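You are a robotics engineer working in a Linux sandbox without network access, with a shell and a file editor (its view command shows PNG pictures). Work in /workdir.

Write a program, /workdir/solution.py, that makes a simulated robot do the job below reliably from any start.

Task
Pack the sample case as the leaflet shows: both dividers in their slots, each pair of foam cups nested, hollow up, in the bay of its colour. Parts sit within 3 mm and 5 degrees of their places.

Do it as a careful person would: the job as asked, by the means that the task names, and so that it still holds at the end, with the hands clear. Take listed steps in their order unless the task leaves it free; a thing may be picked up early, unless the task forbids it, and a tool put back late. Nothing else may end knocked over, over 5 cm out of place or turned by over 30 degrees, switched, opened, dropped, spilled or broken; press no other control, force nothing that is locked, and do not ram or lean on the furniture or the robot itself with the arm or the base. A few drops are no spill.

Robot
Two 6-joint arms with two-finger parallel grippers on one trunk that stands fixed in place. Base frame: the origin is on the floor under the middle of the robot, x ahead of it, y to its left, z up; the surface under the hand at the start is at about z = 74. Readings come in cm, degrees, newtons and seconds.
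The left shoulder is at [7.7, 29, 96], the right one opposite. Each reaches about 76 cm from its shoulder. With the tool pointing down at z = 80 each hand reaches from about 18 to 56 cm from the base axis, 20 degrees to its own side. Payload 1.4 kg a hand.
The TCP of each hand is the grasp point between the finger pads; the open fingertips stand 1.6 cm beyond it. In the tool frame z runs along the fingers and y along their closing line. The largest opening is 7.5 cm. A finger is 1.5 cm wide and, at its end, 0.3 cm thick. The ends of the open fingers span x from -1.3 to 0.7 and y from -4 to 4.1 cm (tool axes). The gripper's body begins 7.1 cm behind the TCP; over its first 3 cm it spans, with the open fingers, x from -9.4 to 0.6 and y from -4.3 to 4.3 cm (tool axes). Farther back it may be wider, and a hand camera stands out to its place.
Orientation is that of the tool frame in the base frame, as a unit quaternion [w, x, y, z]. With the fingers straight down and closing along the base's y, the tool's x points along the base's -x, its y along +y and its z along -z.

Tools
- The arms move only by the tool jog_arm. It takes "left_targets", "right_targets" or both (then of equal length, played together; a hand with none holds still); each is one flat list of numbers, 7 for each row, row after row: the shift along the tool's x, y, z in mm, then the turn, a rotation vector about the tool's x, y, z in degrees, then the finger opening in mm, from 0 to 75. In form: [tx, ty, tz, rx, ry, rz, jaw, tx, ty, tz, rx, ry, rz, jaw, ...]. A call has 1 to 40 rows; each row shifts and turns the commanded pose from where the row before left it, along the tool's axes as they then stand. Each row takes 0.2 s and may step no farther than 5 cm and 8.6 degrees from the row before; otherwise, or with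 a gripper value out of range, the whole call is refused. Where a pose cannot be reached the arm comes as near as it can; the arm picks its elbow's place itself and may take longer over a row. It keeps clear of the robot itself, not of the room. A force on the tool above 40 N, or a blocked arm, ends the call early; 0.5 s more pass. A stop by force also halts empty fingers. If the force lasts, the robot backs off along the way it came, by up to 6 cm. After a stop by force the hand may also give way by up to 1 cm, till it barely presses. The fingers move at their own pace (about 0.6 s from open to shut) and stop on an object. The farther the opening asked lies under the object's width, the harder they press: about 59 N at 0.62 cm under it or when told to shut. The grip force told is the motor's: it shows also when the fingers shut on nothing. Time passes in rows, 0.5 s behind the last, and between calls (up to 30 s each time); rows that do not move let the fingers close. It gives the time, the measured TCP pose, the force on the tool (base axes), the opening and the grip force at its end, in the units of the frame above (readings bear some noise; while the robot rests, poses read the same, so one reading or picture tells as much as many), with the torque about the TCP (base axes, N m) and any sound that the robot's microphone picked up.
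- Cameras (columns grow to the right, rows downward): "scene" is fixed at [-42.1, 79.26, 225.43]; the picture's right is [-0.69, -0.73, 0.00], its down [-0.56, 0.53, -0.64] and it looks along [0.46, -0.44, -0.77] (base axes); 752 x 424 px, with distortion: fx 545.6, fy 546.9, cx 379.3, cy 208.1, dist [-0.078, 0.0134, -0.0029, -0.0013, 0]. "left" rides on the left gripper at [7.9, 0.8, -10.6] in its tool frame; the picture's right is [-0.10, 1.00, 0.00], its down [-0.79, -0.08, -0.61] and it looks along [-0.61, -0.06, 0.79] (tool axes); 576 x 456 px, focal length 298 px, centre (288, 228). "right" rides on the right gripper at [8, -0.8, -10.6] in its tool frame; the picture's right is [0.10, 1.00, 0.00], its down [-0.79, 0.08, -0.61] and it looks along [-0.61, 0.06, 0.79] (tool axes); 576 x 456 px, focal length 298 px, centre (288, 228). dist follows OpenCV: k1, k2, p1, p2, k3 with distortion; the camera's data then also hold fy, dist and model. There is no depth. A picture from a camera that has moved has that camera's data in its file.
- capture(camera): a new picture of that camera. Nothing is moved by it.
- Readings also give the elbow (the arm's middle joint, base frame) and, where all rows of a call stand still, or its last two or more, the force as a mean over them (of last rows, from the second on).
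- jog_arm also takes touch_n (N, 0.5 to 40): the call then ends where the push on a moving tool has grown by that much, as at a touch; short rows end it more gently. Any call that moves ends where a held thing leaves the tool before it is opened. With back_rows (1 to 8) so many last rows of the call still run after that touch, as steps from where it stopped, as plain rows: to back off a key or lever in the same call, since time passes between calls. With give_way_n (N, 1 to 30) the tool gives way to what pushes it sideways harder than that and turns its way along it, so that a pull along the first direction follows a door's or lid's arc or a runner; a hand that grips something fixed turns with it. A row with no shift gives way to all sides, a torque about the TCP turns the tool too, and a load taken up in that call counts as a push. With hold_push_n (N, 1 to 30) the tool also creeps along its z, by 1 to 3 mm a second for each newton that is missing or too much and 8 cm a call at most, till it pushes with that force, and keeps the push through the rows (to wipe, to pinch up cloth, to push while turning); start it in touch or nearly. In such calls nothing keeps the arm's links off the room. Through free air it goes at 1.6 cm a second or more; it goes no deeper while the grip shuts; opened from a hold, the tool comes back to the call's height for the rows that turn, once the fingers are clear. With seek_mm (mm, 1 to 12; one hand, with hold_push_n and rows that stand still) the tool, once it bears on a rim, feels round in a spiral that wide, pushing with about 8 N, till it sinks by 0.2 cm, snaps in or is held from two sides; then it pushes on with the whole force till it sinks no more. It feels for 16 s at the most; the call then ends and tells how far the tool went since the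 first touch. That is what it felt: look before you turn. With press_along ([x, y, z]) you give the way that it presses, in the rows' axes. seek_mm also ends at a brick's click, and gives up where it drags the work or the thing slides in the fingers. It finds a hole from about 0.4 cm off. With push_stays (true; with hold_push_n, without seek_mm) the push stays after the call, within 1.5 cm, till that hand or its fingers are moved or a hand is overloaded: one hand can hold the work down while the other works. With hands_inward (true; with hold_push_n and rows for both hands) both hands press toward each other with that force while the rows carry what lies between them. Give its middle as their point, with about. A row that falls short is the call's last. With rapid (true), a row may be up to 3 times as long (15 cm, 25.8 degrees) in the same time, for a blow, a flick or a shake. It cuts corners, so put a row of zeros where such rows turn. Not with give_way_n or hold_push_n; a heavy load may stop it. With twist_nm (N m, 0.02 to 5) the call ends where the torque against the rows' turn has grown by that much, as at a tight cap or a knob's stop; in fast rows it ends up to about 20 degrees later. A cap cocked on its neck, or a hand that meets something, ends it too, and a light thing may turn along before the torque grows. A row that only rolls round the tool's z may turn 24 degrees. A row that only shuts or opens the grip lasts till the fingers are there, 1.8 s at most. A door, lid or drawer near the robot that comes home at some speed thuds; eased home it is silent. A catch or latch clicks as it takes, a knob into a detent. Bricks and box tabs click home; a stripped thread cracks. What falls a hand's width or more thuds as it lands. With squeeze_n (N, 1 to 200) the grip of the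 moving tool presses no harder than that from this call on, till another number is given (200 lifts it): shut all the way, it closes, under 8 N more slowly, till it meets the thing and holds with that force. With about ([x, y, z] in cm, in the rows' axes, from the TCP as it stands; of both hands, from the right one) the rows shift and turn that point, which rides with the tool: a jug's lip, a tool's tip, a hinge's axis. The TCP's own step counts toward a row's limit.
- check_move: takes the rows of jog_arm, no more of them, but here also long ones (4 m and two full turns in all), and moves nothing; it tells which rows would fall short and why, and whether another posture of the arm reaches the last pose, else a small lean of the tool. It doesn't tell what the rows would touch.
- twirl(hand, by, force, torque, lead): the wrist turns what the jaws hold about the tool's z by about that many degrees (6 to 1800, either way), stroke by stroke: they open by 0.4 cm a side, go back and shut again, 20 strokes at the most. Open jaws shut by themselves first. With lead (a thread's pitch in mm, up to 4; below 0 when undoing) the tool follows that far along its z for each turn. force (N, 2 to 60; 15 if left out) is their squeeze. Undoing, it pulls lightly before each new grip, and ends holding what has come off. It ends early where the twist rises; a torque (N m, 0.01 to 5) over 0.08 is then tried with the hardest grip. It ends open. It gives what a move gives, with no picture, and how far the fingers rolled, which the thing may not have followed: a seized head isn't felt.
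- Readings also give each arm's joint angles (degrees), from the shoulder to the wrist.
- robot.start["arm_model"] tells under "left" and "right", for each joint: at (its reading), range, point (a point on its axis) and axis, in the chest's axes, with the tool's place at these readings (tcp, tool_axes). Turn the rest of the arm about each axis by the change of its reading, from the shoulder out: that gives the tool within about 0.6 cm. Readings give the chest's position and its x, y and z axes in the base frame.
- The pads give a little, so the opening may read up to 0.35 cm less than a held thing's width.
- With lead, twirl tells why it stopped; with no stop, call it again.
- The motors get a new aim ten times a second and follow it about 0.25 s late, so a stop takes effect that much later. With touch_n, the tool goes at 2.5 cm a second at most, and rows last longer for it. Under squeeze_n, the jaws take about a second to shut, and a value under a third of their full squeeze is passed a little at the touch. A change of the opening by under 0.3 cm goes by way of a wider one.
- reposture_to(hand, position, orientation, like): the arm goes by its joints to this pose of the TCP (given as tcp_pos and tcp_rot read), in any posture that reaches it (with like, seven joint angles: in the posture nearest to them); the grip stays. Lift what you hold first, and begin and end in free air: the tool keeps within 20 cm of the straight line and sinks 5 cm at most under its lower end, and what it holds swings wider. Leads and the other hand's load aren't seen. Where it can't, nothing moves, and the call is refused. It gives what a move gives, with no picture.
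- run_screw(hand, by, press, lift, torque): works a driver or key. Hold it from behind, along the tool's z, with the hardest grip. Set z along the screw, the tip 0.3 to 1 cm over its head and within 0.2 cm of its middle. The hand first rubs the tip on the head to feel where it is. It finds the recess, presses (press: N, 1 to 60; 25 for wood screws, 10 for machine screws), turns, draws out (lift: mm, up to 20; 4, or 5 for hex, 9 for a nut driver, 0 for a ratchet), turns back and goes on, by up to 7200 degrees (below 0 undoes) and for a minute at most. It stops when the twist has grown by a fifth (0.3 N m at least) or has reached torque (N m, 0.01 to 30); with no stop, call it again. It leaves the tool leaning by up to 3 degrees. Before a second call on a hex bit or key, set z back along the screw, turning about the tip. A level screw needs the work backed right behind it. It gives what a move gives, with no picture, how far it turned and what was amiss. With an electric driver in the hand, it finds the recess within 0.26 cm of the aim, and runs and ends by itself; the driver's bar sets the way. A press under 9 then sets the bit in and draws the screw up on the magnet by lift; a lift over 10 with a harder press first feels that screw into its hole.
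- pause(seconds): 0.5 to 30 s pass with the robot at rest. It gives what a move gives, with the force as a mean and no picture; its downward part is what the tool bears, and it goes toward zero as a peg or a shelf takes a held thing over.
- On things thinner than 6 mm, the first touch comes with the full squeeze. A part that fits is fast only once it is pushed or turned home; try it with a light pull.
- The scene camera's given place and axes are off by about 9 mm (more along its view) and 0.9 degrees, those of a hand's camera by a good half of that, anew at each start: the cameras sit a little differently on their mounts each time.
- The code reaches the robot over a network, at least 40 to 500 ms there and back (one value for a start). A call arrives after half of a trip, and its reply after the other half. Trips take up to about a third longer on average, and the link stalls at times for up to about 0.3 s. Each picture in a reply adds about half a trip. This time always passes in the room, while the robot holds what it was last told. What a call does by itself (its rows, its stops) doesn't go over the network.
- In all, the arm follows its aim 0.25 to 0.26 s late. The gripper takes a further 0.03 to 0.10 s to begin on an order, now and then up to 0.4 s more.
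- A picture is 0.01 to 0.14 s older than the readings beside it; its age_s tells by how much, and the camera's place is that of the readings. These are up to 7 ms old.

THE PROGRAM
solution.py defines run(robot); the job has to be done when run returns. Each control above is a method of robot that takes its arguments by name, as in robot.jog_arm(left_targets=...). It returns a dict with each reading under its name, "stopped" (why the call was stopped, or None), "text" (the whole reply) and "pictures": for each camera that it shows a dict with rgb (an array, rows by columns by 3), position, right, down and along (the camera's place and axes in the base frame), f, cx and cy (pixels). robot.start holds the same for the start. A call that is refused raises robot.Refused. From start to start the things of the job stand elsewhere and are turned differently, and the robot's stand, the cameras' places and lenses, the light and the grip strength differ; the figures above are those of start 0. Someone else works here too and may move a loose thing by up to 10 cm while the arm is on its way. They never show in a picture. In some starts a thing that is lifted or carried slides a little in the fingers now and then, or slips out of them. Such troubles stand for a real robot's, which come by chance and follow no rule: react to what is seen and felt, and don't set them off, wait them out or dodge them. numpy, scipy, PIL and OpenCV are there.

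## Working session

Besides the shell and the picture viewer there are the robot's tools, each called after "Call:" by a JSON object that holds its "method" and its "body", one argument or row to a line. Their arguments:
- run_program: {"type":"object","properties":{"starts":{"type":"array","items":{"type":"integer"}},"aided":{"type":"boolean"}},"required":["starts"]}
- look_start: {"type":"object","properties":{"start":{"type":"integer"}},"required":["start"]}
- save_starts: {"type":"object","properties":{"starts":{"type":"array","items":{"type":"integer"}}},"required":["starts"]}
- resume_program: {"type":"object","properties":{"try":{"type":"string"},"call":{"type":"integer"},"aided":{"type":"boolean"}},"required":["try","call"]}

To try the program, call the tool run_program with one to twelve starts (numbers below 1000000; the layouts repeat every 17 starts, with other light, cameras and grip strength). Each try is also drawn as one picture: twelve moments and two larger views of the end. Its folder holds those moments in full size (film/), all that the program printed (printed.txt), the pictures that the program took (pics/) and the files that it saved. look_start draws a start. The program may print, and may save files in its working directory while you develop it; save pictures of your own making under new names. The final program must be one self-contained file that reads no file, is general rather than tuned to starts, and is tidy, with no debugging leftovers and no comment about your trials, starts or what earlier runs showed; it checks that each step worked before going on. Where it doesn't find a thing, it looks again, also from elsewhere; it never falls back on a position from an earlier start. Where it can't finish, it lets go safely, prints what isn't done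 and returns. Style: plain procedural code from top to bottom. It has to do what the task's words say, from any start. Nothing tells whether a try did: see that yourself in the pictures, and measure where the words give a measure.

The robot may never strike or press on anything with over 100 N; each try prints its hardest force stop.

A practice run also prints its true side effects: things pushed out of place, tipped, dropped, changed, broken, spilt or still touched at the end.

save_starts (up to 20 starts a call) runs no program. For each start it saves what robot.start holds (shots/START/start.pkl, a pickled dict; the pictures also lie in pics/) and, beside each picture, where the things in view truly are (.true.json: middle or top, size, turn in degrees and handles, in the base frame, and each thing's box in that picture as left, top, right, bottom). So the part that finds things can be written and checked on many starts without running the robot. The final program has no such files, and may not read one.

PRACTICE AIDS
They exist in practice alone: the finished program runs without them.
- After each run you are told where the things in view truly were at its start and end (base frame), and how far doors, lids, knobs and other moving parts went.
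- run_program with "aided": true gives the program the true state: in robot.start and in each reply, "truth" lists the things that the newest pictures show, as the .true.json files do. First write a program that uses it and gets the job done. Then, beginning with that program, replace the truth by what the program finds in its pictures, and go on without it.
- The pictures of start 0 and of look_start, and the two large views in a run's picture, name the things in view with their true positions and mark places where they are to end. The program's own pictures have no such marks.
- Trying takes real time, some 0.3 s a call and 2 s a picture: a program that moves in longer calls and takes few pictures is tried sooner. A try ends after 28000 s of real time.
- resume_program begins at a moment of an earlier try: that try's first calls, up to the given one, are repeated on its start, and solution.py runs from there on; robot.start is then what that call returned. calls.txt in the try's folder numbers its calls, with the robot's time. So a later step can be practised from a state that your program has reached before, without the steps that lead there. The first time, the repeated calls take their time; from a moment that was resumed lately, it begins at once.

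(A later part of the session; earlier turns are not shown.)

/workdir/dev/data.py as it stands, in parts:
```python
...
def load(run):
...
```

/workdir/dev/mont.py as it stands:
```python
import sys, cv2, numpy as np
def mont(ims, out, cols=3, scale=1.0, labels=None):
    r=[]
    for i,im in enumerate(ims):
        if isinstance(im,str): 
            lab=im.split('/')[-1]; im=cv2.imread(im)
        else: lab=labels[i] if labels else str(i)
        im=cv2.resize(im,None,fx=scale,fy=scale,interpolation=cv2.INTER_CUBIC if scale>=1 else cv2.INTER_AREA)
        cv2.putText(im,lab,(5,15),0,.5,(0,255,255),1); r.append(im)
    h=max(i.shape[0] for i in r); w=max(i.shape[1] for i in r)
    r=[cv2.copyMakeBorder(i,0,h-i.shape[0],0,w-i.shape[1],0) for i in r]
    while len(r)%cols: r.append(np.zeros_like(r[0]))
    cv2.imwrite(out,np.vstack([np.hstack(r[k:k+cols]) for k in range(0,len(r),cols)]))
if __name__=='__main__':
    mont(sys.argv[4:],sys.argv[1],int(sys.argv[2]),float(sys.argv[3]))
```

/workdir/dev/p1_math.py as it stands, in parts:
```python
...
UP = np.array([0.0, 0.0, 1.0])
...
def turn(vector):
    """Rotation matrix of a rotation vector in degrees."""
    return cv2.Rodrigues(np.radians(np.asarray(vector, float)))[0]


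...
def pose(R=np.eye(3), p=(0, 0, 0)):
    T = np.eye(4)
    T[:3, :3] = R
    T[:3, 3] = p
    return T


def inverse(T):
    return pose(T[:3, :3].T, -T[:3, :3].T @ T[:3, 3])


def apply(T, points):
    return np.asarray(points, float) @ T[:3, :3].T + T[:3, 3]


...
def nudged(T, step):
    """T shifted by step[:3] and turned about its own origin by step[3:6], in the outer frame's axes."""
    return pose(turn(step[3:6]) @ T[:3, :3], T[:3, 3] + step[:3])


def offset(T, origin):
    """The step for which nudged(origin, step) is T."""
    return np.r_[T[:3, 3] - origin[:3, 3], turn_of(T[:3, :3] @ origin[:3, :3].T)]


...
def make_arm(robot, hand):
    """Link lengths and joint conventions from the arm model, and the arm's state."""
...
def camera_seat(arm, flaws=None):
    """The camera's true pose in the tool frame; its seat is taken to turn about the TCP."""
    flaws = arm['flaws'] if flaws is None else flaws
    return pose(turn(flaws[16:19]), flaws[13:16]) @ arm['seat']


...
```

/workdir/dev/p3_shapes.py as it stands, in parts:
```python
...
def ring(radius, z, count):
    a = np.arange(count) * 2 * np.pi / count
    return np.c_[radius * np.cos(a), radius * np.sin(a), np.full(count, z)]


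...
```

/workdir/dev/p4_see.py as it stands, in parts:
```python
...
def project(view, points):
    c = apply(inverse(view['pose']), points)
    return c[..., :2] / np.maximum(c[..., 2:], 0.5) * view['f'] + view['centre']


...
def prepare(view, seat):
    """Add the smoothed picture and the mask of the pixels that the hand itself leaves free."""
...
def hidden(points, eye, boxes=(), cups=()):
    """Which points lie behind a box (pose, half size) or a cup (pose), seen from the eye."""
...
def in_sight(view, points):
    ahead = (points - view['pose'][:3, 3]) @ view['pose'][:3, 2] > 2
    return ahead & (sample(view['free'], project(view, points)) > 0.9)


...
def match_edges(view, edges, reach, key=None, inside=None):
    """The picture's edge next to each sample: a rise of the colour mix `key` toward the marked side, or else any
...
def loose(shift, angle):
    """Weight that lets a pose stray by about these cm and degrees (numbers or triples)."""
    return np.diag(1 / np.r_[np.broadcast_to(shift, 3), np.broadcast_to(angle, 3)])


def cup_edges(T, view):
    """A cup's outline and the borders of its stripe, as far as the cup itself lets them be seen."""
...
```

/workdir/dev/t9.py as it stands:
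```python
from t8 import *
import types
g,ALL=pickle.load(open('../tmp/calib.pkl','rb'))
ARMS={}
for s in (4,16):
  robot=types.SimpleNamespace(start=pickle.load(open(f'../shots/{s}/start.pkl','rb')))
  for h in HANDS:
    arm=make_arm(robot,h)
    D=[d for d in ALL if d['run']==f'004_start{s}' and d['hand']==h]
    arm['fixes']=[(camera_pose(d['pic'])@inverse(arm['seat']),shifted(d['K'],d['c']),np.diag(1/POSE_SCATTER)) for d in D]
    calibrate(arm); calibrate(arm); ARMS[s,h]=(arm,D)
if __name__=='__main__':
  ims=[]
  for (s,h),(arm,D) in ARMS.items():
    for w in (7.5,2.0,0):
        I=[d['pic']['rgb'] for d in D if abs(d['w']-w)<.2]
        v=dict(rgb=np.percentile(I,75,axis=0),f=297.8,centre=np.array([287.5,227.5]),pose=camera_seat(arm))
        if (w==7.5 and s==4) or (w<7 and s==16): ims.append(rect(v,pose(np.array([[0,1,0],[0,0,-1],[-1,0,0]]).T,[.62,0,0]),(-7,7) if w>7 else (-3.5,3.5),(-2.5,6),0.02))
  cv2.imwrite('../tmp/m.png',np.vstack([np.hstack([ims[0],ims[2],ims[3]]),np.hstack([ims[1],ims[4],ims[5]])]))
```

Call:
{"method": "run_program", "body": {
  "starts": [4],
  "aided": true
}}

```text
start 4: the program ran to its end; ended at 45 s after 26 calls; force stops 0; side effects: none; picture: runs/006_start4/film.png
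truly, at the start (base frame, cm): slotted divider middle [31.2, 5.5, 77.0], turned -90.0 degrees; slotted divider middle [27.7, 5.5, 77.0], turned -90.0 degrees; foam cup middle [49.0, 25.5, 76.6], turned -90.0 degrees; foam cup middle [35.0, -14.5, 76.6], turned -10.0 degrees; foam cup middle [52.7, -29.7, 76.6], turned -120.0 degrees; foam cup middle [28.1, 41.4, 76.6], turned -78.0 degrees; foam cup middle [49.0, -14.5, 76.6], turned 4.0 degrees; foam cup middle [31.8, 28.8, 76.6], turned -2.0 degrees; foam cup middle [51.6, 38.3, 76.6], turned -160.0 degrees; foam cup middle [35.0, -28.0, 76.6], turned 131.0 degrees; sample case board middle [42.0, 5.5, 75.1], turned -90.0 degrees; sample case middle [46.0, 5.5, 77.3], turned -90.0 degrees; sample case leaflet middle [70.4, 11.5, 87.3], turned -88.0 degrees
truly, at the end (base frame, cm): slotted divider middle [31.2, 5.5, 77.0], turned -90.0 degrees; slotted divider middle [27.7, 5.5, 77.0], turned -90.0 degrees; foam cup middle [49.0, 25.5, 76.6], turned -90.0 degrees; foam cup middle [35.0, -14.5, 76.6], turned -10.0 degrees; foam cup middle [52.7, -29.7, 76.6], turned -120.0 degrees; foam cup middle [28.1, 41.4, 76.6], turned -78.0 degrees; foam cup middle [49.0, -14.5, 76.6], turned 4.0 degrees; foam cup middle [31.8, 28.8, 76.6], turned -2.0 degrees; foam cup middle [51.6, 38.3, 76.6], turned -160.0 degrees; foam cup middle [35.0, -28.0, 76.6], turned 131.0 degrees; sample case middle [46.0, 6.0, 77.3], turned -91.0 degrees; sample case board middle [42.0, 5.5, 75.1], turned -90.0 degrees; sample case leaflet middle [70.4, 11.5, 87.3], turned -88.0 degrees
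unreach left [31.8 27.8 83. ] [  16.92   25.77  107.15   74.67  -50.42 -118.47]
None [-4.04 11.65  2.36] [-0.5 -3.5 -0.4]
```

```bash
cd /workdir/dev; cat t11.py; python3 - <<'E'
import pickle,numpy as np
from mont import mont
V=pickle.load(open('../runs/006_start4/views.pkl','rb'))
mont([v['rgb'][...,::-1].copy() for v in V],'../tmp/m.png',3,1.0)
E
```

```text
# bundle-fit the cup's profile on cups whose true poses are known
for f in ('p1_math','p2_move','p3_shapes','p4_see'): exec(open(f+'.py').read())
import pickle,types,json
np.set_printoptions(precision=2, suppress=True, linewidth=170)
from t9 import ARMS
OBS=[]
for (s,h),(arm,D) in ARMS.items():
    c=D[0]['c']; tr=json.load(open(f'../shots/{s}/pics/000_scene.true.json'))['things']
    cups=[pose(turn([0,0,t['yaw']]),np.array(t['centre'])-c-[0,0,1.8]) for t in tr if t['name']=='foam cup']
    for d in D:
        v=prepare(dict(rgb=d['pic']['rgb'],f=297.8,centre=np.array([287.5,227.5]),pose=d['K'],width=d['w']),camera_seat(arm))
        for i,T in enumerate(cups):
            if np.linalg.norm(T[:3,3]-v['pose'][:3,3])<30 and in_sight(v,apply(T,CUP_HULL)).mean()>.5: OBS.append((v,T,[U for U in cups if U is not T],(s,i)))
V=pickle.load(open('../runs/005_start4/views.pkl','rb'))
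print(len(OBS))
def setp(x):
    global CUP_HULL,STRIPE
    CUP_OUTSIDE[:]=x[:10].reshape(5,2); CUP_INSIDE[0,1]=x[11]; CUP_INSIDE[1:]=x[10:18].reshape(4,2); STRIPE=x[18]
    CUP_HULL=np.vstack([ring(r,z,n) for (r,z),n in zip(CUP_OUTSIDE,(16,44,64,80,74))])
x=np.r_[CUP_OUTSIDE.ravel(),CUP_INSIDE[1:].ravel(),STRIPE]; x0=x.copy(); setp(x)
for reach in (3,2,2,1.5):
    A=[];b=[]
    for v,T,others,_ in OBS:
        for kind,e in enumerate(cup_edges(T,v)):
            if not len(e): continue
            e=e[in_sight(v,e[:,:3])&~hidden(e[:,:3],v['pose'][:3,3],WALLS,others)]
            if not len(e): continue
            m,n,g=match_edges(v,e,reach); e,m,n=e[g],m[g],n[g]
            if not len(e): continue
            L=apply(inverse(T),e[:,:3]); r=np.hypot(L[:,0],L[:,1]); u0=project(v,e[:,:3])
            dd=lambda D:((project(v,e[:,:3]+.01*D@T[:3,:3].T)-u0)*n).sum(1)/.01
            dr=dd(L*[1,1,0]/r[:,None]); dz=dd(np.tile(UP,(len(e),1))); Jm=np.zeros((len(e),19))
            if kind==0:
                k=np.abs(np.c_[r,L[:,2]][:,None]-CUP_OUTSIDE).sum(2); on=k.min(1)<.01; k=k.argmin(1); i=np.arange(len(e))
                Jm[i,2*k]=dr*on; Jm[i,2*k+1]=dz*on
            else:
                for k in range(4):
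                    w=np.interp(r,CUP_INSIDE[:,0],np.eye(5)[k+1]+(k==0)*np.eye(5)[0]); sl=(np.interp(r+.01,*CUP_INSIDE.T)-np.interp(r-.01,*CUP_INSIDE.T))/.02
                    Jm[:,11+2*k]=w*dz; Jm[:,10+2*k]=-w*sl*dz
                Jm[:,18]=dd(np.sign(L[:,1:2])*[0,1,0])
            A.append(Jm); b.append(((m-u0)*n).sum(1))
    A=np.vstack(A); b=np.concatenate(b); st=np.zeros(19)
    for _ in range(5):
        w=1/(1+((b-A@st)/.5)**2); st=np.linalg.solve(A.T@(A*w[:,None])+np.eye(19)*400,A.T@(w*b)+400*(x0-x))
    x=x+st; setp(x); print(len(b),np.median(np.abs(b)),x)
```

View /workdir/tmp/m.png

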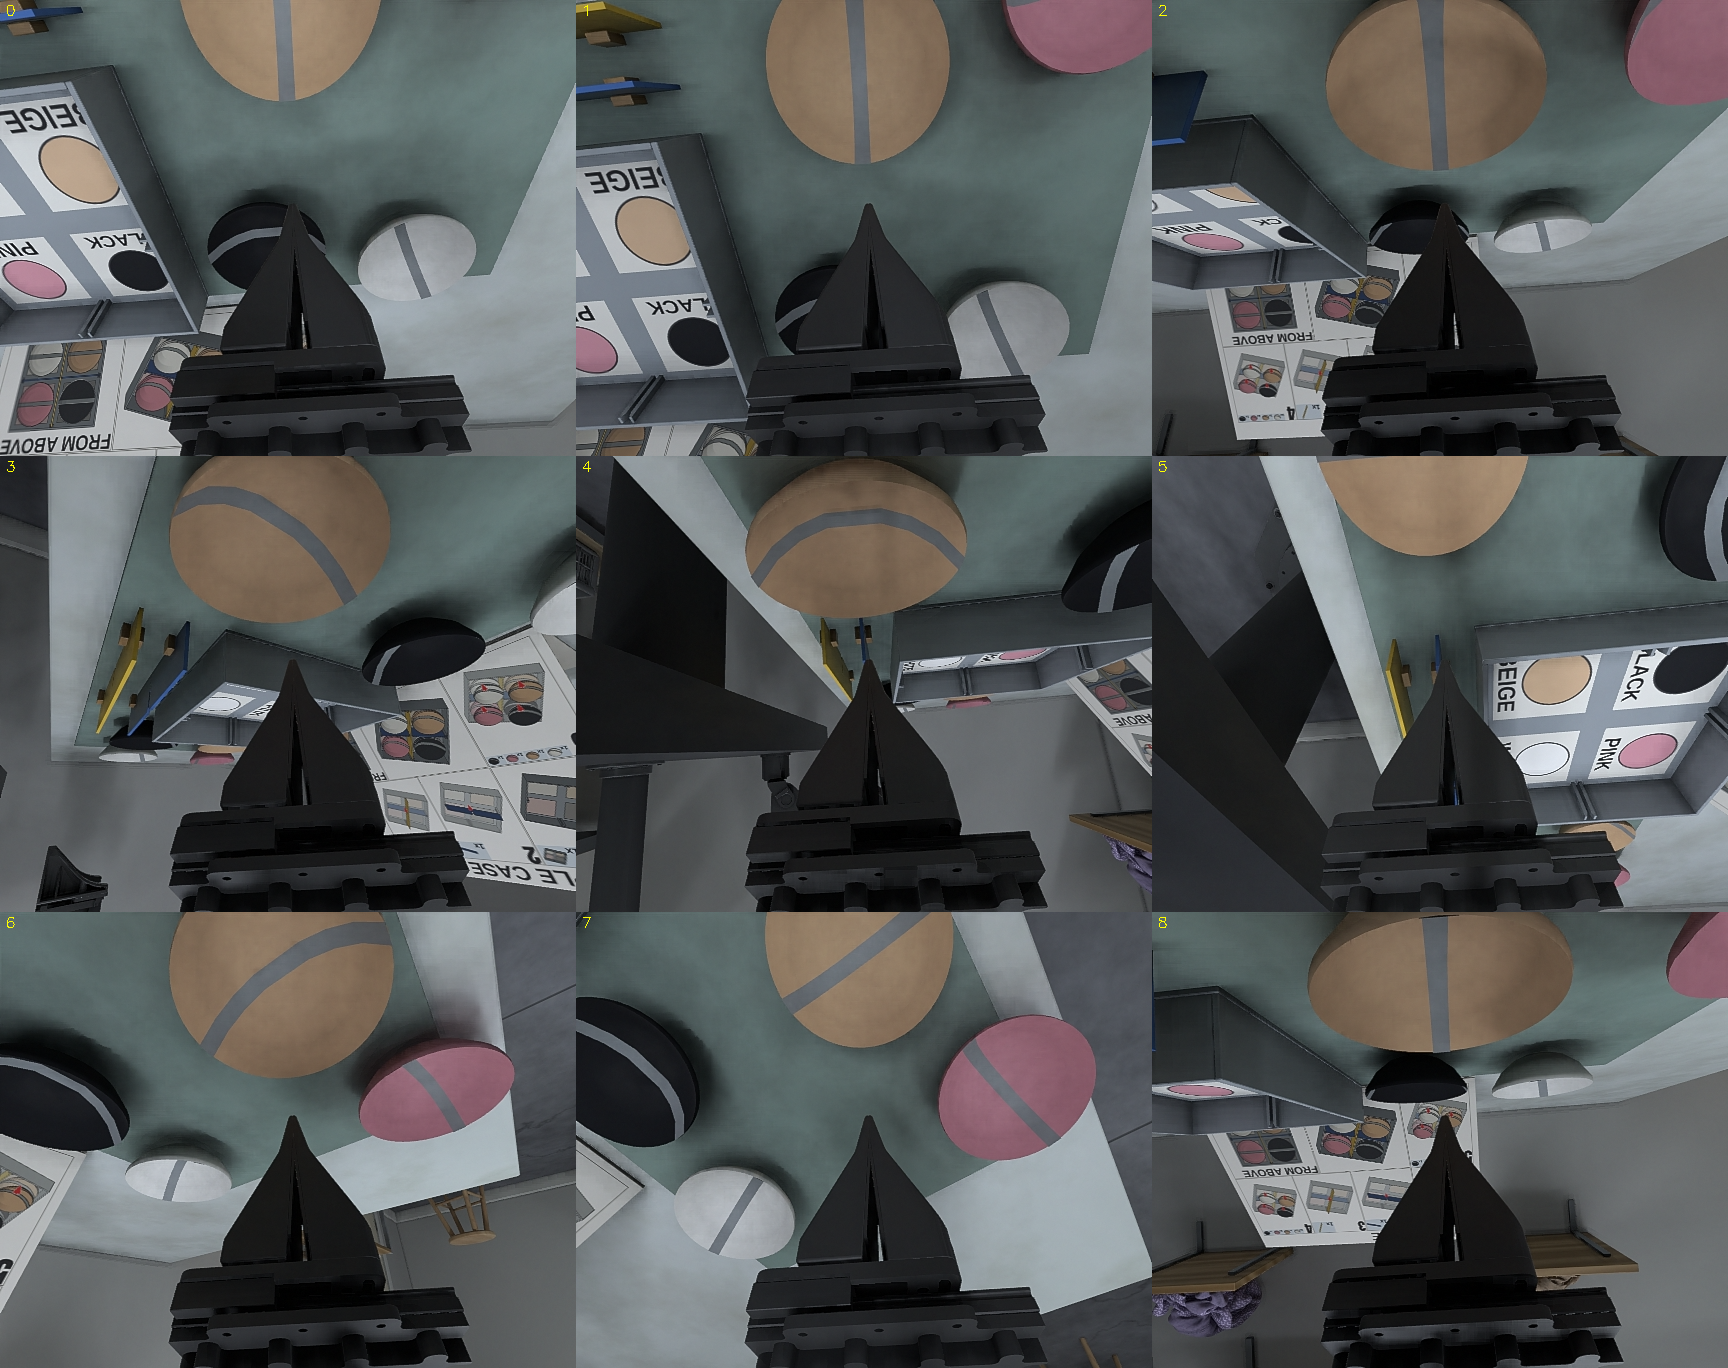

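```bash
cd /workdir/dev; cat > t12.py <<'E'
for f in ('p1_math','p2_move','p3_shapes','p4_see'): exec(open(f+'.py').read())
import pickle,types,json
from mont import mont
np.set_printoptions(precision=2, suppress=True, linewidth=170)
robot=types.SimpleNamespace(start=pickle.load(open(f'../shots/4/start.pkl','rb')))
L=make_arm(robot,'left'); R=make_arm(robot,'right')
L['flaws'] = np.array([0.146, 0.536, 0.021, -4.547, -1.268, 0.385, -1.996, 0.375, 0.254, 0.108, -0.743, 0.354, 0.74, 0.916, -0.234, -0.447, -0.775, 0.009, 0.004])
R['flaws'] = np.array([-0.468, 0.751, -0.174, 1.647, 1.913, 3.458, 0.648, 0.025, 0.144, -0.179, -0.462, 0.467, 0.808, -0.28, -0.016, 0.047, 0.223, -0.14, -0.197])
tr=json.load(open(f'../shots/4/pics/000_scene.true.json'))['things']
cups=[pose(turn([0,0,t['yaw']]),np.array(t['centre'])-[0,0,1.8]) for t in tr if t['name']=='foam cup']
V=pickle.load(open('../runs/006_start4/views.pkl','rb')); OBS=[]
for v in V:
    prepare(v,camera_seat(L))
    for T in cups:
        if np.linalg.norm(T[:3,3]-v['pose'][:3,3])<36 and in_sight(v,apply(T,CUP_HULL)).mean()>.5: OBS.append([v,T,T,[U for U in cups if U is not T],loose(.1,.4)])
V5=pickle.load(open('../runs/005_start4/views.pkl','rb'))
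c=np.array([31.8,28.8,74.8]); G=[v for v in V5 if v['tag']=='shut'][0]['L']; H=inverse(G)@pose(turn([0,0,2]),c)
for v in V5:
    if v['tag']=='held':
        prepare(v,camera_seat(L if v['hand']=='left' else R)); OBS.append([v,v['L']@H,v['L']@H,[],loose(.3,4)])
print(len(OBS))
def setp(x):
    global CUP_HULL,STRIPE
    CUP_OUTSIDE[:]=x[:10].reshape(5,2); CUP_INSIDE[0,1]=x[11]; CUP_INSIDE[1:]=x[10:18].reshape(4,2); STRIPE=x[18]
    CUP_HULL=np.vstack([ring(r,z,n) for (r,z),n in zip(CUP_OUTSIDE,(16,44,64,80,74))])
x=np.r_[CUP_OUTSIDE.ravel(),CUP_INSIDE[1:].ravel(),STRIPE]; x0=x.copy(); setp(x)
N=19+6*len(OBS)
for reach in (8,6,4,3,3,2,2,1.5,1.5):
    A=[];b=[];who=[]
    for j,(v,T,T0,others,W) in enumerate(OBS):
        for kind,e in enumerate(cup_edges(T,v)):
            if not len(e): continue
            e=e[in_sight(v,e[:,:3])&~hidden(e[:,:3],v['pose'][:3,3],[],others)]
            if not len(e): continue
            m,n,g=match_edges(v,e,reach); e,m,n=e[g],m[g],n[g]
            if not len(e): continue
            Lp=apply(inverse(T),e[:,:3]); r=np.hypot(Lp[:,0],Lp[:,1]); u0=project(v,e[:,:3])
            dd=lambda D:((project(v,e[:,:3]+.01*D@T[:3,:3].T)-u0)*n).sum(1)/.01
            dw=lambda D:((project(v,e[:,:3]+.01*D)-u0)*n).sum(1)/.01
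            dr=dd(Lp*[1,1,0]/r[:,None]); dz=dd(np.tile(UP,(len(e),1))); Jm=np.zeros((len(e),N))
            for k in range(3):
                Jm[:,19+6*j+k]=dw(np.eye(3)[k]); Jm[:,22+6*j+k]=dw(np.radians(np.cross(np.eye(3)[k],e[:,:3]-T[:3,3])))
            if kind==0:
                k=np.abs(np.c_[r,Lp[:,2]][:,None]-CUP_OUTSIDE).sum(2); on=k.min(1)<.01; k=k.argmin(1); i=np.arange(len(e))
                Jm[i,2*k]=dr*on; Jm[i,2*k+1]=dz*on
            else:
                for k in range(4):
                    w=np.interp(r,CUP_INSIDE[:,0],np.eye(5)[k+1]+(k==0)*np.eye(5)[0]); sl=(np.interp(r+.01,*CUP_INSIDE.T)-np.interp(r-.01,*CUP_INSIDE.T))/.02
                    Jm[:,11+2*k]=w*dz; Jm[:,10+2*k]=-w*sl*dz
                Jm[:,18]=dd(np.sign(Lp[:,1:2])*[0,1,0])
            A.append(Jm); b.append(((m-u0)*n).sum(1)); who+=[2*j+kind]*len(e)
    A=np.vstack(A); b=np.concatenate(b); st=np.zeros(N); who=np.array(who)
    tie=np.r_[np.full(19,1e5 if reach>4 else 50.),np.concatenate([np.diag(o[4])**2 for o in OBS])]
    pr=np.r_[x0-x,np.concatenate([offset(o[2],o[1]) for o in OBS])]
    for _ in range(5):
        w=1/(1+((b-A@st)/(reach/5))**2); st=np.linalg.solve(A.T@(A*w[:,None])+np.diag(tie),A.T@(w*b)+tie*pr)
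    x=x+st[:19]; setp(x); print(len(b),np.median(np.abs(b)).round(2),x)
    for j,o in enumerate(OBS): o[1]=nudged(o[1],st[19+6*j:25+6*j])
ims=[]
for j,o in enumerate(OBS):
    print(j,offset(o[1],o[2]),[np.median(np.abs(b[who==2*j+k])).round(2) for k in (0,1)])
    v=o[0]; im=cv2.resize(v['rgb'][...,::-1],None,fx=2,fy=2,interpolation=cv2.INTER_CUBIC)
    e=np.vstack(cup_edges(o[1],v)); uv=project(v,e[:,:3])*2+.5
    for p in uv: cv2.circle(im,tuple((p*16).astype(int)),12,(0,255,0),-1,cv2.LINE_AA,4)
    c=np.clip(uv.mean(0).astype(int)-[280,220],0,[1152-560,912-440]); ims.append(im[c[1]:c[1]+440,c[0]:c[0]+560])
mont([ims[k] for k in (2,5,8,11,-9,-8,-7,-4,-3)],'../tmp/m.png',3)
E
python3 t12.py 2>&1 | grep -v -i warn
```

```text
  return _methods._mean(a, axis=axis, dtype=dtype,
  ret = ret.dtype.type(ret / rcount)
28
2816 1.99 [ 1.   -0.    2.75  0.75  4.1   1.95  5.    3.39  4.67  3.61  0.9   0.4   2.55  1.09  3.8   2.2   4.67  3.6   0.47]
2866 0.49 [ 1.   -0.    2.75  0.75  4.1   1.95  5.01  3.39  4.67  3.6   0.9   0.4   2.55  1.09  3.8   2.2   4.67  3.6   0.47]
2829 0.45 [ 1.01 -0.02  2.79  0.76  4.01  1.83  5.04  3.65  4.91  3.72  1.13  0.66  2.57  1.09  3.91  2.19  4.8   3.52  0.5 ]
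2842 0.19 [ 1.01 -0.05  2.78  0.7   4.04  1.79  5.03  3.69  4.91  3.73  1.32  0.66  2.62  1.13  3.91  2.16  4.84  3.49  0.5 ]
2826 0.13 [ 1.01 -0.06  2.79  0.69  4.07  1.8   5.01  3.71  4.86  3.76  1.4   0.67  2.67  1.18  3.89  2.14  4.85  3.48  0.5 ]
2774 0.12 [ 1.02 -0.08  2.79  0.67  4.08  1.79  5.01  3.7   4.78  3.76  1.39  0.66  2.67  1.16  3.9   2.13  4.85  3.47  0.5 ]
2766 0.12 [ 1.02 -0.09  2.8   0.66  4.08  1.79  5.01  3.7   4.73  3.75  1.38  0.65  2.67  1.15  3.9   2.12  4.86  3.47  0.5 ]
2746 0.11 [ 1.02 -0.09  2.8   0.66  4.1   1.79  5.01  3.69  4.7   3.74  1.32  0.64  2.64  1.12  3.91  2.12  4.86  3.46  0.5 ]
2746 0.11 [ 1.02 -0.09  2.8   0.66  4.1   1.8   5.01  3.69  4.69  3.71  1.27  0.64  2.63  1.1   3.91  2.12  4.86  3.47  0.5 ]
0 [ 0.    0.2  -0.06 -0.15 -0.03  0.09] [np.float64(0.4), np.float64(0.17)]
1 [-0.08  0.27  0.04 -0.05 -0.04  0.27] [np.float64(0.12), np.float64(0.09)]
2 [-0.14  0.13  0.11  0.01 -0.1  -0.28] [np.float64(0.07), np.float64(0.1)]
3 [ 0.    0.07 -0.08  0.03  0.11  0.04] [np.float64(0.25), np.float64(0.36)]
4 [-0.05  0.1   0.    0.04  0.09 -0.39] [np.float64(0.09), np.float64(0.1)]
5 [-0.05  0.13 -0.03  0.02 -0.06  0.13] [np.float64(0.09), np.float64(0.09)]
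6 [ 0.01  0.13 -0.07 -0.1   0.07  0.03] [np.float64(0.1), np.float64(0.23)]
7 [-0.05  0.13  0.    0.04 -0.04 -0.2 ] [np.float64(0.11), np.float64(0.11)]
8 [-0.2   0.12  0.01 -0.23  0.12 -0.  ] [np.float64(0.14), np.float64(0.19)]
9 [-0.07  0.2  -0.01 -0.13 -0.09  0.07] [np.float64(0.27), np.float64(0.2)]
10 [-0.08  0.15  0.06 -0.04  0.02 -0.  ] [np.float64(0.19), np.float64(0.06)]
11 [-0.04  0.2  -0.01 -0.01  0.04 -0.25] [np.float64(0.08), np.float64(0.12)]
12 [-0.11  0.25  0.01 -0.03 -0.03  0.18] [np.float64(0.19), np.float64(0.1)]
13 [-0.08  0.11 -0.07 -0.11 -0.02  0.1 ] [np.float64(0.18), np.float64(0.19)]
14 [-0.22  0.08  0.08 -0.1   0.11 -0.1 ] [np.float64(0.08), np.float64(0.05)]
15 [-0.16  0.08  0.06 -0.07 -0.12 -0.23] [np.float64(0.07), np.float64(0.04)]
16 [-0.14  0.17 -0.06 -0.07 -0.01  0.29] [np.float64(0.17), np.float64(0.09)]
17 [-0.01  0.   -0.1   0.06  0.12  0.01] [np.float64(0.11), np.float64(0.22)]
18 [-0.08  0.06  0.02  0.16  0.11 -0.34] [np.float64(0.12), np.float64(0.19)]
19 [-0.02  0.06 -0.05  0.06 -0.02  0.05] [np.float64(0.07), np.float64(0.13)]
20 [-0.06  0.04 -0.02  2.16  5.14  0.09] [np.float64(0.09), np.float64(nan)]
21 [-0.12 -0.02 -0.14  0.95  2.79  3.36] [np.float64(0.39), np.float64(0.16)]
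22 [-0.13  0.05 -0.08  1.97  5.    0.55] [np.float64(0.07), np.float64(0.24)]
23 [-0.07  0.11 -0.02  2.05  4.72  1.11] [np.float64(0.14), np.float64(0.08)]
24 [-0.13  0.04 -0.07  1.94  5.    0.51] [np.float64(0.07), np.float64(0.2)]
25 [-0.07  0.11 -0.02  2.04  4.73  1.11] [np.float64(0.13), np.float64(0.07)]
26 [-0.13  0.02 -0.07  1.95  5.    0.49] [np.float64(0.07), np.float64(0.22)]
27 [-0.08  0.11 -0.01  2.07  4.72  1.12] [np.float64(0.15), np.float64(0.07)]
```

View /workdir/tmp/m.png

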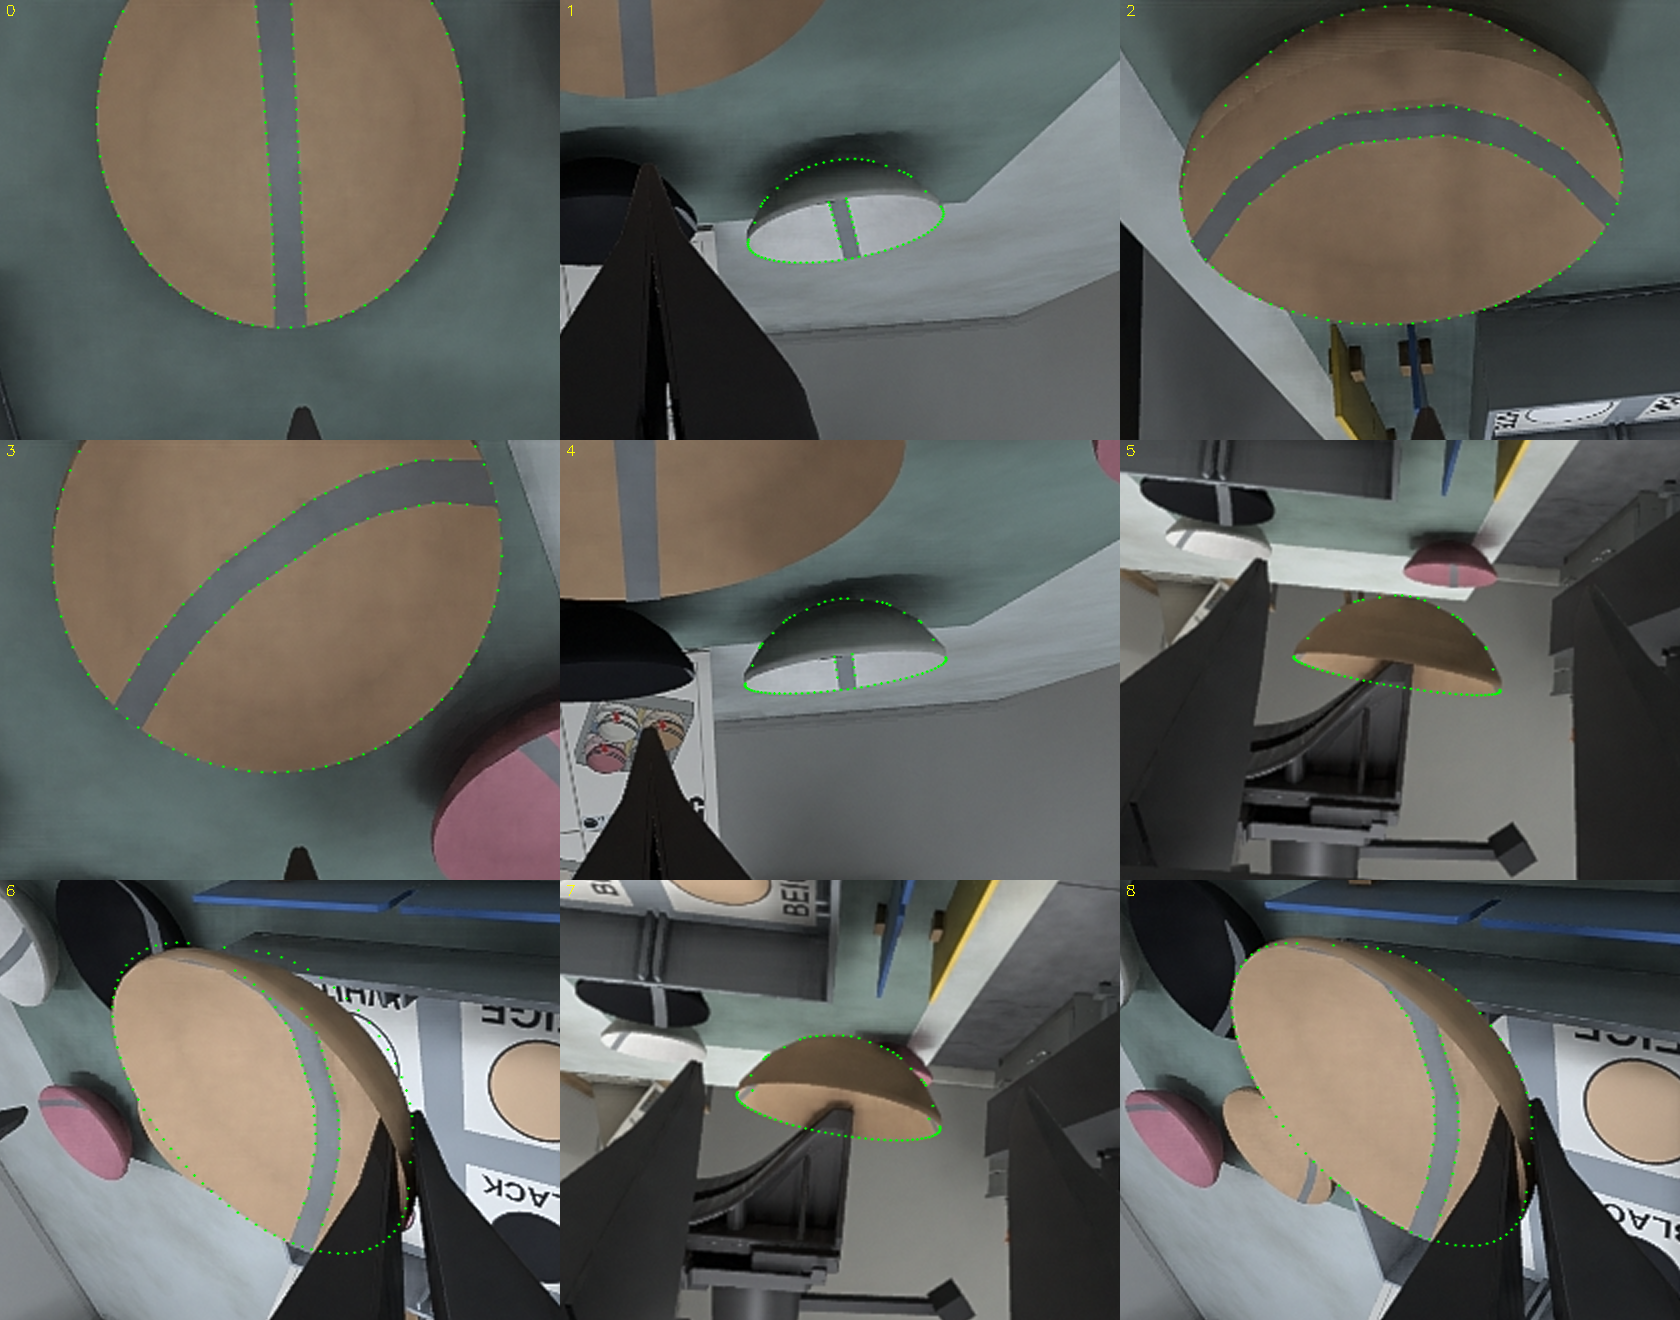

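```bash
cd /workdir/dev; sed -i 's/^x=np.r_\[CUP_OUTSIDE.ravel(),CUP_INSIDE\[1:\].ravel(),STRIPE\]; x0/x=np.array([1.05,0,2.75,.68,3.95,1.7,4.65,2.8,5,3.65,1.1,.63,2.63,1.1,3.91,2.12,4.86,3.47,.5]); x0/' t12.py; sed -i 's/(16,44,64,80,74)/(16,44,64,74,80)/' t12.py; python3 t12.py 2>&1 | grep -v -i warn | sed -n '8,12p;30,45p'
```

```text
2894 0.11 [ 1.06 -0.06  2.78  0.67  3.98  1.7   4.76  2.84  5.01  3.71  1.44  0.67  2.71  1.2   3.9   2.14  4.86  3.47  0.5 ]
2864 0.11 [ 1.06 -0.06  2.78  0.66  3.98  1.68  4.79  2.87  5.01  3.7   1.44  0.66  2.71  1.19  3.9   2.13  4.86  3.47  0.5 ]
2813 0.1 [ 1.06 -0.07  2.78  0.66  3.98  1.68  4.82  2.91  5.01  3.7   1.44  0.66  2.71  1.19  3.9   2.13  4.87  3.47  0.5 ]
2783 0.1 [ 1.07 -0.07  2.78  0.65  3.99  1.67  4.84  2.92  5.02  3.69  1.43  0.65  2.7   1.17  3.9   2.12  4.87  3.46  0.5 ]
2773 0.1 [ 1.07 -0.08  2.78  0.64  3.99  1.67  4.86  2.94  5.02  3.69  1.43  0.64  2.7   1.17  3.9   2.11  4.87  3.46  0.5 ]
17 [-0.01  0.   -0.1   0.06  0.12  0.01] [np.float64(0.07), np.float64(0.23)]
18 [-0.09  0.06  0.02  0.1  -0.06 -0.37] [np.float64(0.09), np.float64(0.15)]
19 [-0.03  0.05 -0.05  0.09 -0.04  0.06] [np.float64(0.09), np.float64(0.22)]
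20 [-0.06  0.05 -0.02  2.08  5.11  0.04] [np.float64(0.08), np.float64(nan)]
21 [-0.07  0.14  0.01  2.07  5.07  0.75] [np.float64(0.13), np.float64(0.08)]
22 [-0.12  0.06 -0.08  2.02  5.03  0.75] [np.float64(0.08), np.float64(0.17)]
23 [-0.08  0.14 -0.    2.17  4.91  0.87] [np.float64(0.1), np.float64(0.06)]
24 [-0.12  0.05 -0.07  1.95  5.05  0.7 ] [np.float64(0.1), np.float64(0.18)]
25 [-0.08  0.13  0.01  2.15  4.91  0.87] [np.float64(0.1), np.float64(0.06)]
26 [-0.12  0.04 -0.07  2.    5.04  0.74] [np.float64(0.08), np.float64(0.18)]
27 [-0.08  0.14  0.01  2.18  4.89  0.87] [np.float64(0.12), np.float64(0.06)]
```

```bash
cd /workdir; python3 - <<'E'
import pickle,numpy as np
np.set_printoptions(precision=1, suppress=True, linewidth=170)
for s in range(17):
    d=pickle.load(open(f'shots/{s}/start.pkl','rb'))
    print(s,np.array(d['left_tcp_pos']),np.array(d['right_tcp_pos']),np.array(d['left_tcp_rot']),np.array(d['chest position']),np.array(d['chest axes'])[0]*57)
E
python3 dev/mont.py tmp/m.png 2 1.0 runs/005_start4/film/*.png 2>&1 | tail -1; ls runs/005_start4/film
```

```text
0 [31.2 11.7 97.2] [ 24.7 -47.7  97.2] [ 0.  0.  1. -0.] [-0. -0. 96.] [57.  0.  0.]
1 [26.4  6.7 97.3] [ 28.2 -17.8 102.2] [-0.  0.  1. -0.] [ 0. -0. 96.] [57.  0.  0.]
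2 [32.8 22.1 97.2] [ 26.7  -6.3 100.7] [ 0.  0.  1. -0.] [-0.  0. 96.] [57.  0.  0.]
3 [30.7 24.7 97.2] [ 28.8 -41.7 100. ] [ 0.  0.  1. -0.] [ 0.  0. 96.] [57.  0.  0.]
4 [30.2 14.  97.3] [ 31.5 -11.2  97.3] [-0.  0.  1. -0.] [ 0. -0. 96.] [57.  0.  0.]
5 [ 28.1  18.1 100.7] [26.3 -7.4 99.4] [-0.  0.  1.  0.] [ 0.  0. 96.] [57.  0.  0.]
6 [29.7 15.6 97.2] [ 31.7 -10.9  97.2] [ 0.  0.  1. -0.] [-0.  0. 96.] [57.  0.  0.]
7 [ 29.3  15.9 100.4] [ 28.  -43.4 100.1] [-0.  0.  1. -0.] [-0. -0. 96.] [57.  0.  0.]
8 [32.1  9.  97.3] [ 32.7 -22.2 101.3] [ 0.  0.  1. -0.] [-0. -0. 96.] [57.  0.  0.]
9 [25.8 46.3 97.1] [ 30.5 -13.9  99.5] [-0. -0.  1.  0.] [-0. -0. 96.] [57.  0.  0.]
10 [27.1  3.6 97.3] [ 31.1 -24.3  97.2] [0. 0. 1. 0.] [-0. -0. 96.] [57.  0.  0.]
11 [29.  41.5 97. ] [ 28.  -18.3 102.4] [-0. -0.  1.  0.] [ 0. -0. 96.] [57.  0.  0.]
12 [ 29.8  15.2 100.8] [ 30.4 -14.2 101.7] [0. 0. 1. 0.] [ 0. -0. 96.] [57.  0.  0.]
13 [24.1 48.1 97.1] [ 31.  -12.5  97.3] [-0. -0.  1.  0.] [ 0. -0. 96.] [57.  0.  0.]
14 [28.6 17.5 99.4] [ 27.8 -43.6  97.1] [0. 0. 1. 0.] [ 0. -0. 96.] [57.  0.  0.]
15 [31.6 23.7 99.5] [32.1 -9.1 97.3] [ 0.  0.  1. -0.] [ 0. -0. 96.] [57.  0.  0.]
16 [ 29.6  15.5 102.4] [ 26.2 -45.8  97.1] [ 0.  0.  1. -0.] [ 0. -0. 96.] [57.  0.  0.]
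00_0s.png
01_11s.png
02_23s.png
03_45s.png
04_59s.png
05_71s.png
06_85s.png
07_96s.png
08_107s.png
09_130s.png
10_145s.png
11_155s.png
```

```bash
cd /workdir; python3 dev/mont.py tmp/m.png 2 1.0 runs/005_start4/film/02_23s.png runs/005_start4/film/04_59s.png runs/005_start4/film/08_107s.png runs/005_start4/film/09_130s.png; python3 -c "
import cv2; print(cv2.imread('/workdir/tmp/m.png').shape)"; cd dev;  python3 - <<'E'
import pickle,numpy as np
from mont import mont
V=pickle.load(open('../runs/005_start4/views.pkl','rb'))
mont([V[k]['rgb'][...,::-1].copy() for k in (0,2,4,6,8,12)],'../tmp/m2.png',3,1.0)
E
```

```text
(800, 1280, 3)
```

View /workdir/tmp/m.png

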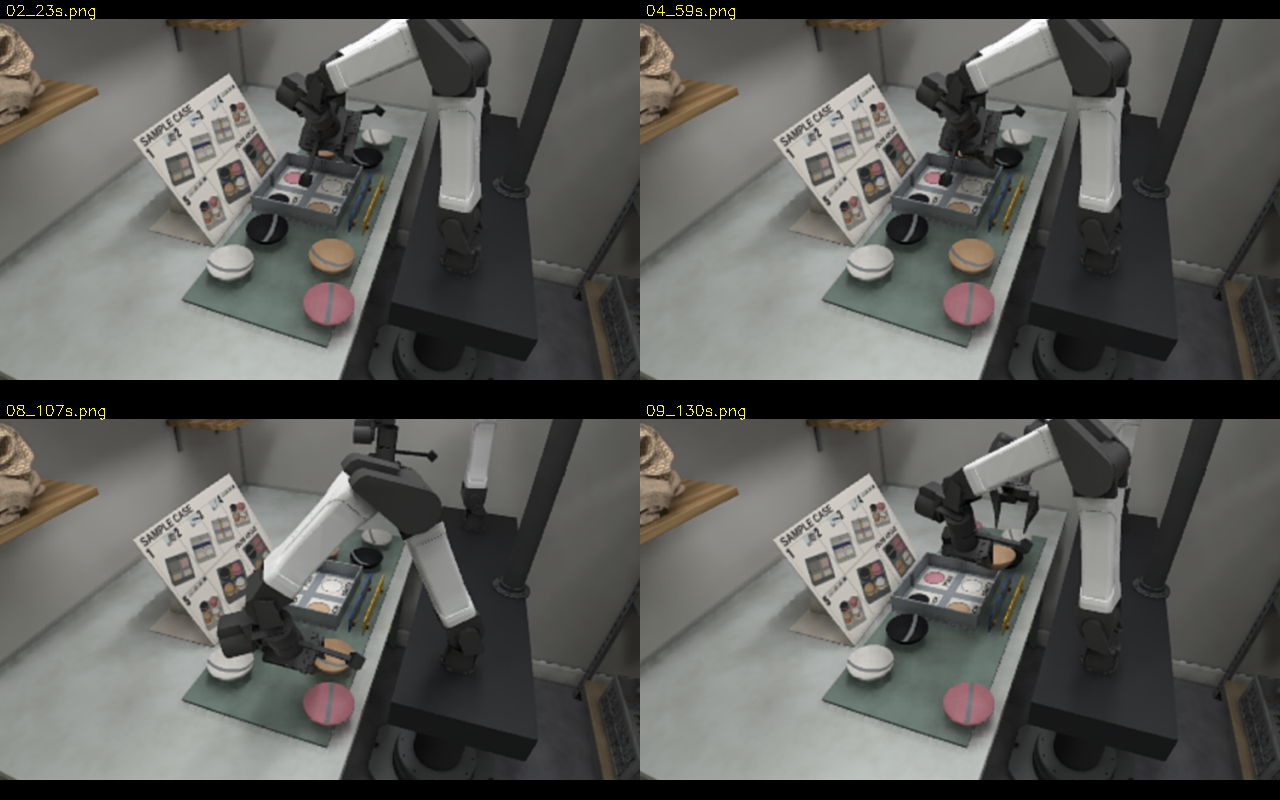

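View /workdir/tmp/m2.png

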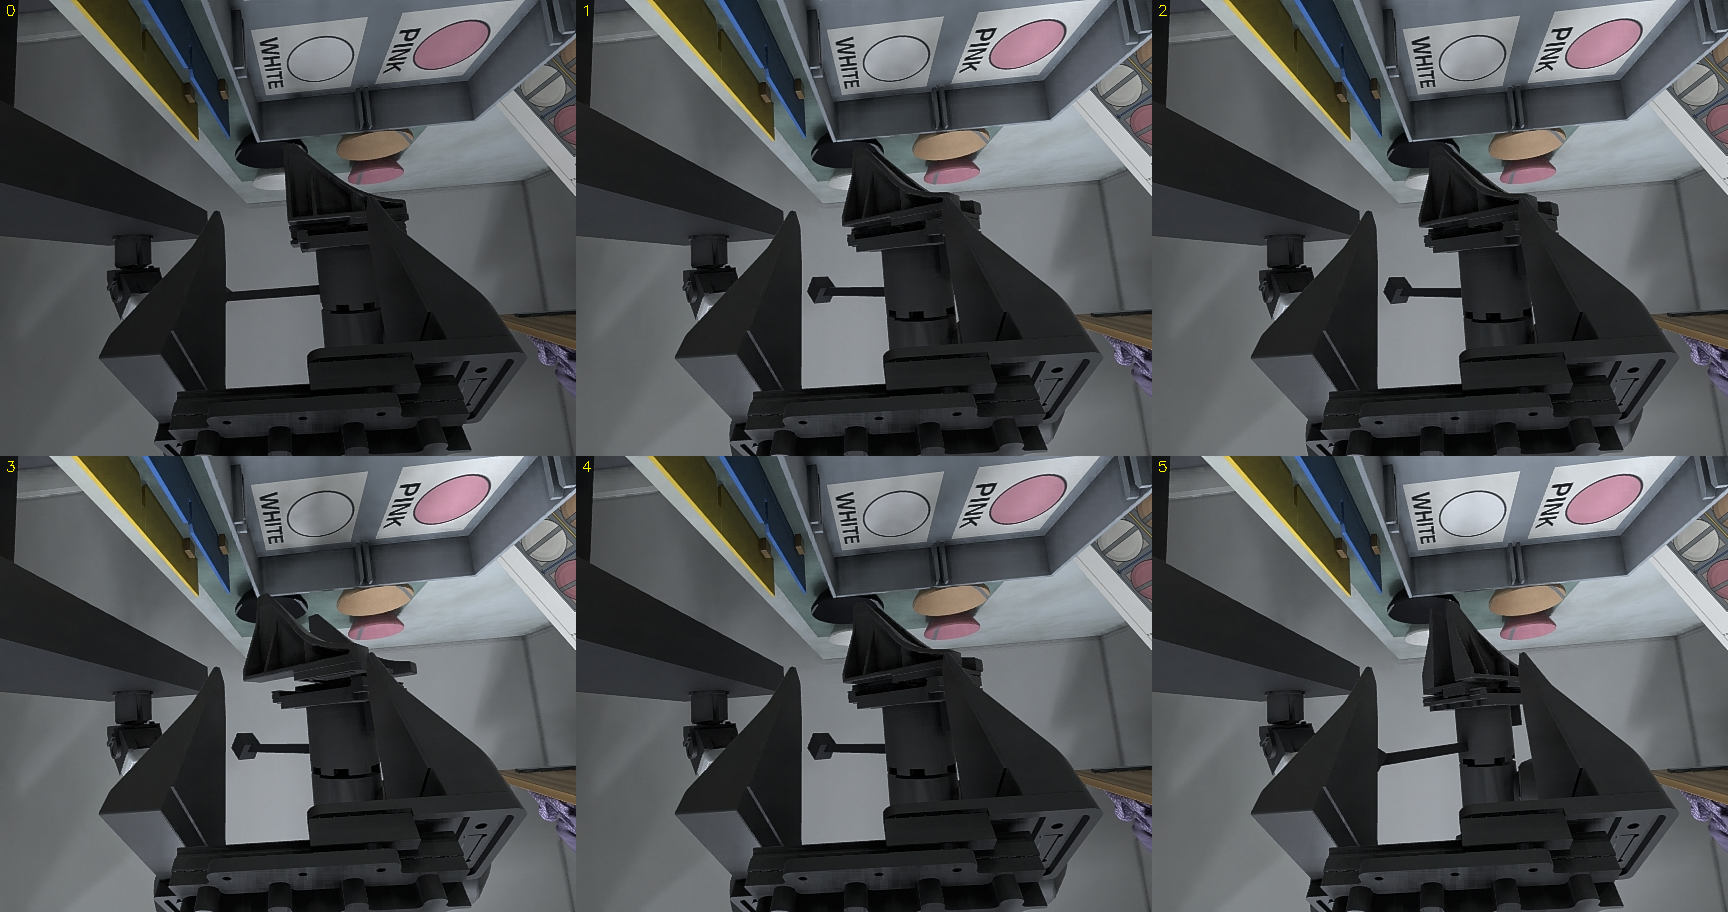

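```bash
cd /workdir; python3 dev/mont.py tmp/m.png 2 1.2 shots/5/pics/000_scene.png shots/14/pics/000_scene.png shots/5/pics/000_left.png shots/5/pics/000_right.png; python3 - <<'E'
import json
for s in range(17):
    t=json.load(open(f'/workdir/shots/{s}/pics/000_scene.true.json'))['things']
    print(s,[ (x['centre'][:2]) for x in t if x['name']=='sample case'],[tuple(x['centre'][:2]) for x in t if x['name']=='foam cup'])
E
```

```text
0 [[46.0, -4.5]] [(49.1, 20.0), (33.1, -23.6), (52.4, -46.6), (34.4, 39.7), (49.0, -24.5), (28.3, 22.9), (52.3, 36.9), (32.1, -38.7)]
1 [[41.0, -9.5]] [(44.0, 10.5), (28.8, -36.2), (47.6, -47.2), (28.2, 25.6), (44.0, -29.5), (30.0, 10.5), (47.2, 29.9), (28.6, -53.6)]
2 [[41.0, 10.5]] [(44.0, 30.5), (30.0, -9.5), (48.8, -28.0), (26.3, 47.9), (50.1, -14.9), (28.3, 32.9), (47.4, 46.6), (28.7, -31.9)]
3 [[51.0, 10.5]] [(54.0, 30.5), (40.0, -9.5), (56.7, -31.5), (35.0, 50.1), (54.0, -9.5), (40.0, 30.5), (50.8, 52.6), (40.4, -27.6)]
4 [[46.0, 5.5]] [(49.0, 25.5), (35.0, -14.5), (52.7, -29.7), (28.1, 41.4), (49.0, -14.5), (31.8, 28.8), (51.6, 38.3), (35.0, -28.0)]
5 [[36.0, 5.5]] [(39.0, 25.5), (25.0, -14.5), (42.1, -30.1), (22.8, 41.8), (39.7, -17.6), (25.0, 25.5), (46.4, 38.9), (20.3, -34.2)]
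6 [[41.0, 0.5]] [(44.8, 26.7), (30.0, -19.5), (48.9, -33.3), (24.0, 35.0), (44.0, -19.5), (30.0, 20.5), (41.0, 44.4), (30.2, -37.5)]
7 [[41.0, 5.5]] [(45.2, 29.0), (30.0, -14.5), (48.4, -34.8), (28.7, 40.7), (47.2, -15.4), (30.0, 25.5), (48.7, 43.2), (22.4, -27.5)]
8 [[46.0, -9.5]] [(51.2, 10.2), (35.0, -29.5), (55.0, -48.3), (32.5, 26.0), (49.0, -29.5), (35.0, 10.5), (54.1, 23.8), (28.7, -46.6)]
9 [[46.0, 0.5]] [(49.0, 20.5), (35.0, -19.5), (57.1, -34.3), (30.4, 41.1), (49.0, -19.5), (35.0, 20.5), (55.4, 35.2), (27.3, -37.5)]
10 [[41.0, -9.5]] [(44.0, 10.5), (35.7, -30.6), (44.6, -49.5), (26.9, 30.7), (49.3, -31.3), (27.5, 11.3), (46.3, 24.0), (29.5, -53.4)]
11 [[51.0, -9.5]] [(54.0, 10.5), (40.0, -29.5), (48.8, -51.8), (45.8, 26.1), (54.0, -29.5), (36.5, 9.0), (62.8, 23.3), (34.6, -44.0)]
12 [[46.0, 0.5]] [(49.0, 20.5), (35.0, -19.5), (52.7, -37.5), (27.1, 39.1), (49.0, -19.5), (35.0, 20.5), (50.3, 38.9), (33.4, -38.0)]
13 [[46.0, 5.5]] [(49.0, 25.5), (35.0, -14.5), (54.8, -35.6), (29.4, 38.4), (49.0, -14.5), (35.0, 25.5), (54.1, 44.7), (39.8, -29.1)]
14 [[36.0, 5.5]] [(41.0, 25.5), (25.0, -14.5), (47.4, -33.4), (21.1, 48.2), (41.1, -17.1), (25.0, 25.5), (42.2, 41.6), (21.5, -32.5)]
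15 [[41.0, 5.5]] [(49.9, 30.9), (30.0, -14.5), (46.0, -34.0), (22.6, 40.0), (44.0, -14.5), (32.7, 24.5), (48.0, 47.5), (26.6, -31.8)]
16 [[46.0, 0.5]] [(47.7, 19.8), (35.0, -19.5), (57.5, -35.5), (35.2, 36.6), (54.1, -18.5), (35.0, 20.5), (54.9, 37.6), (33.4, -42.3)]
```

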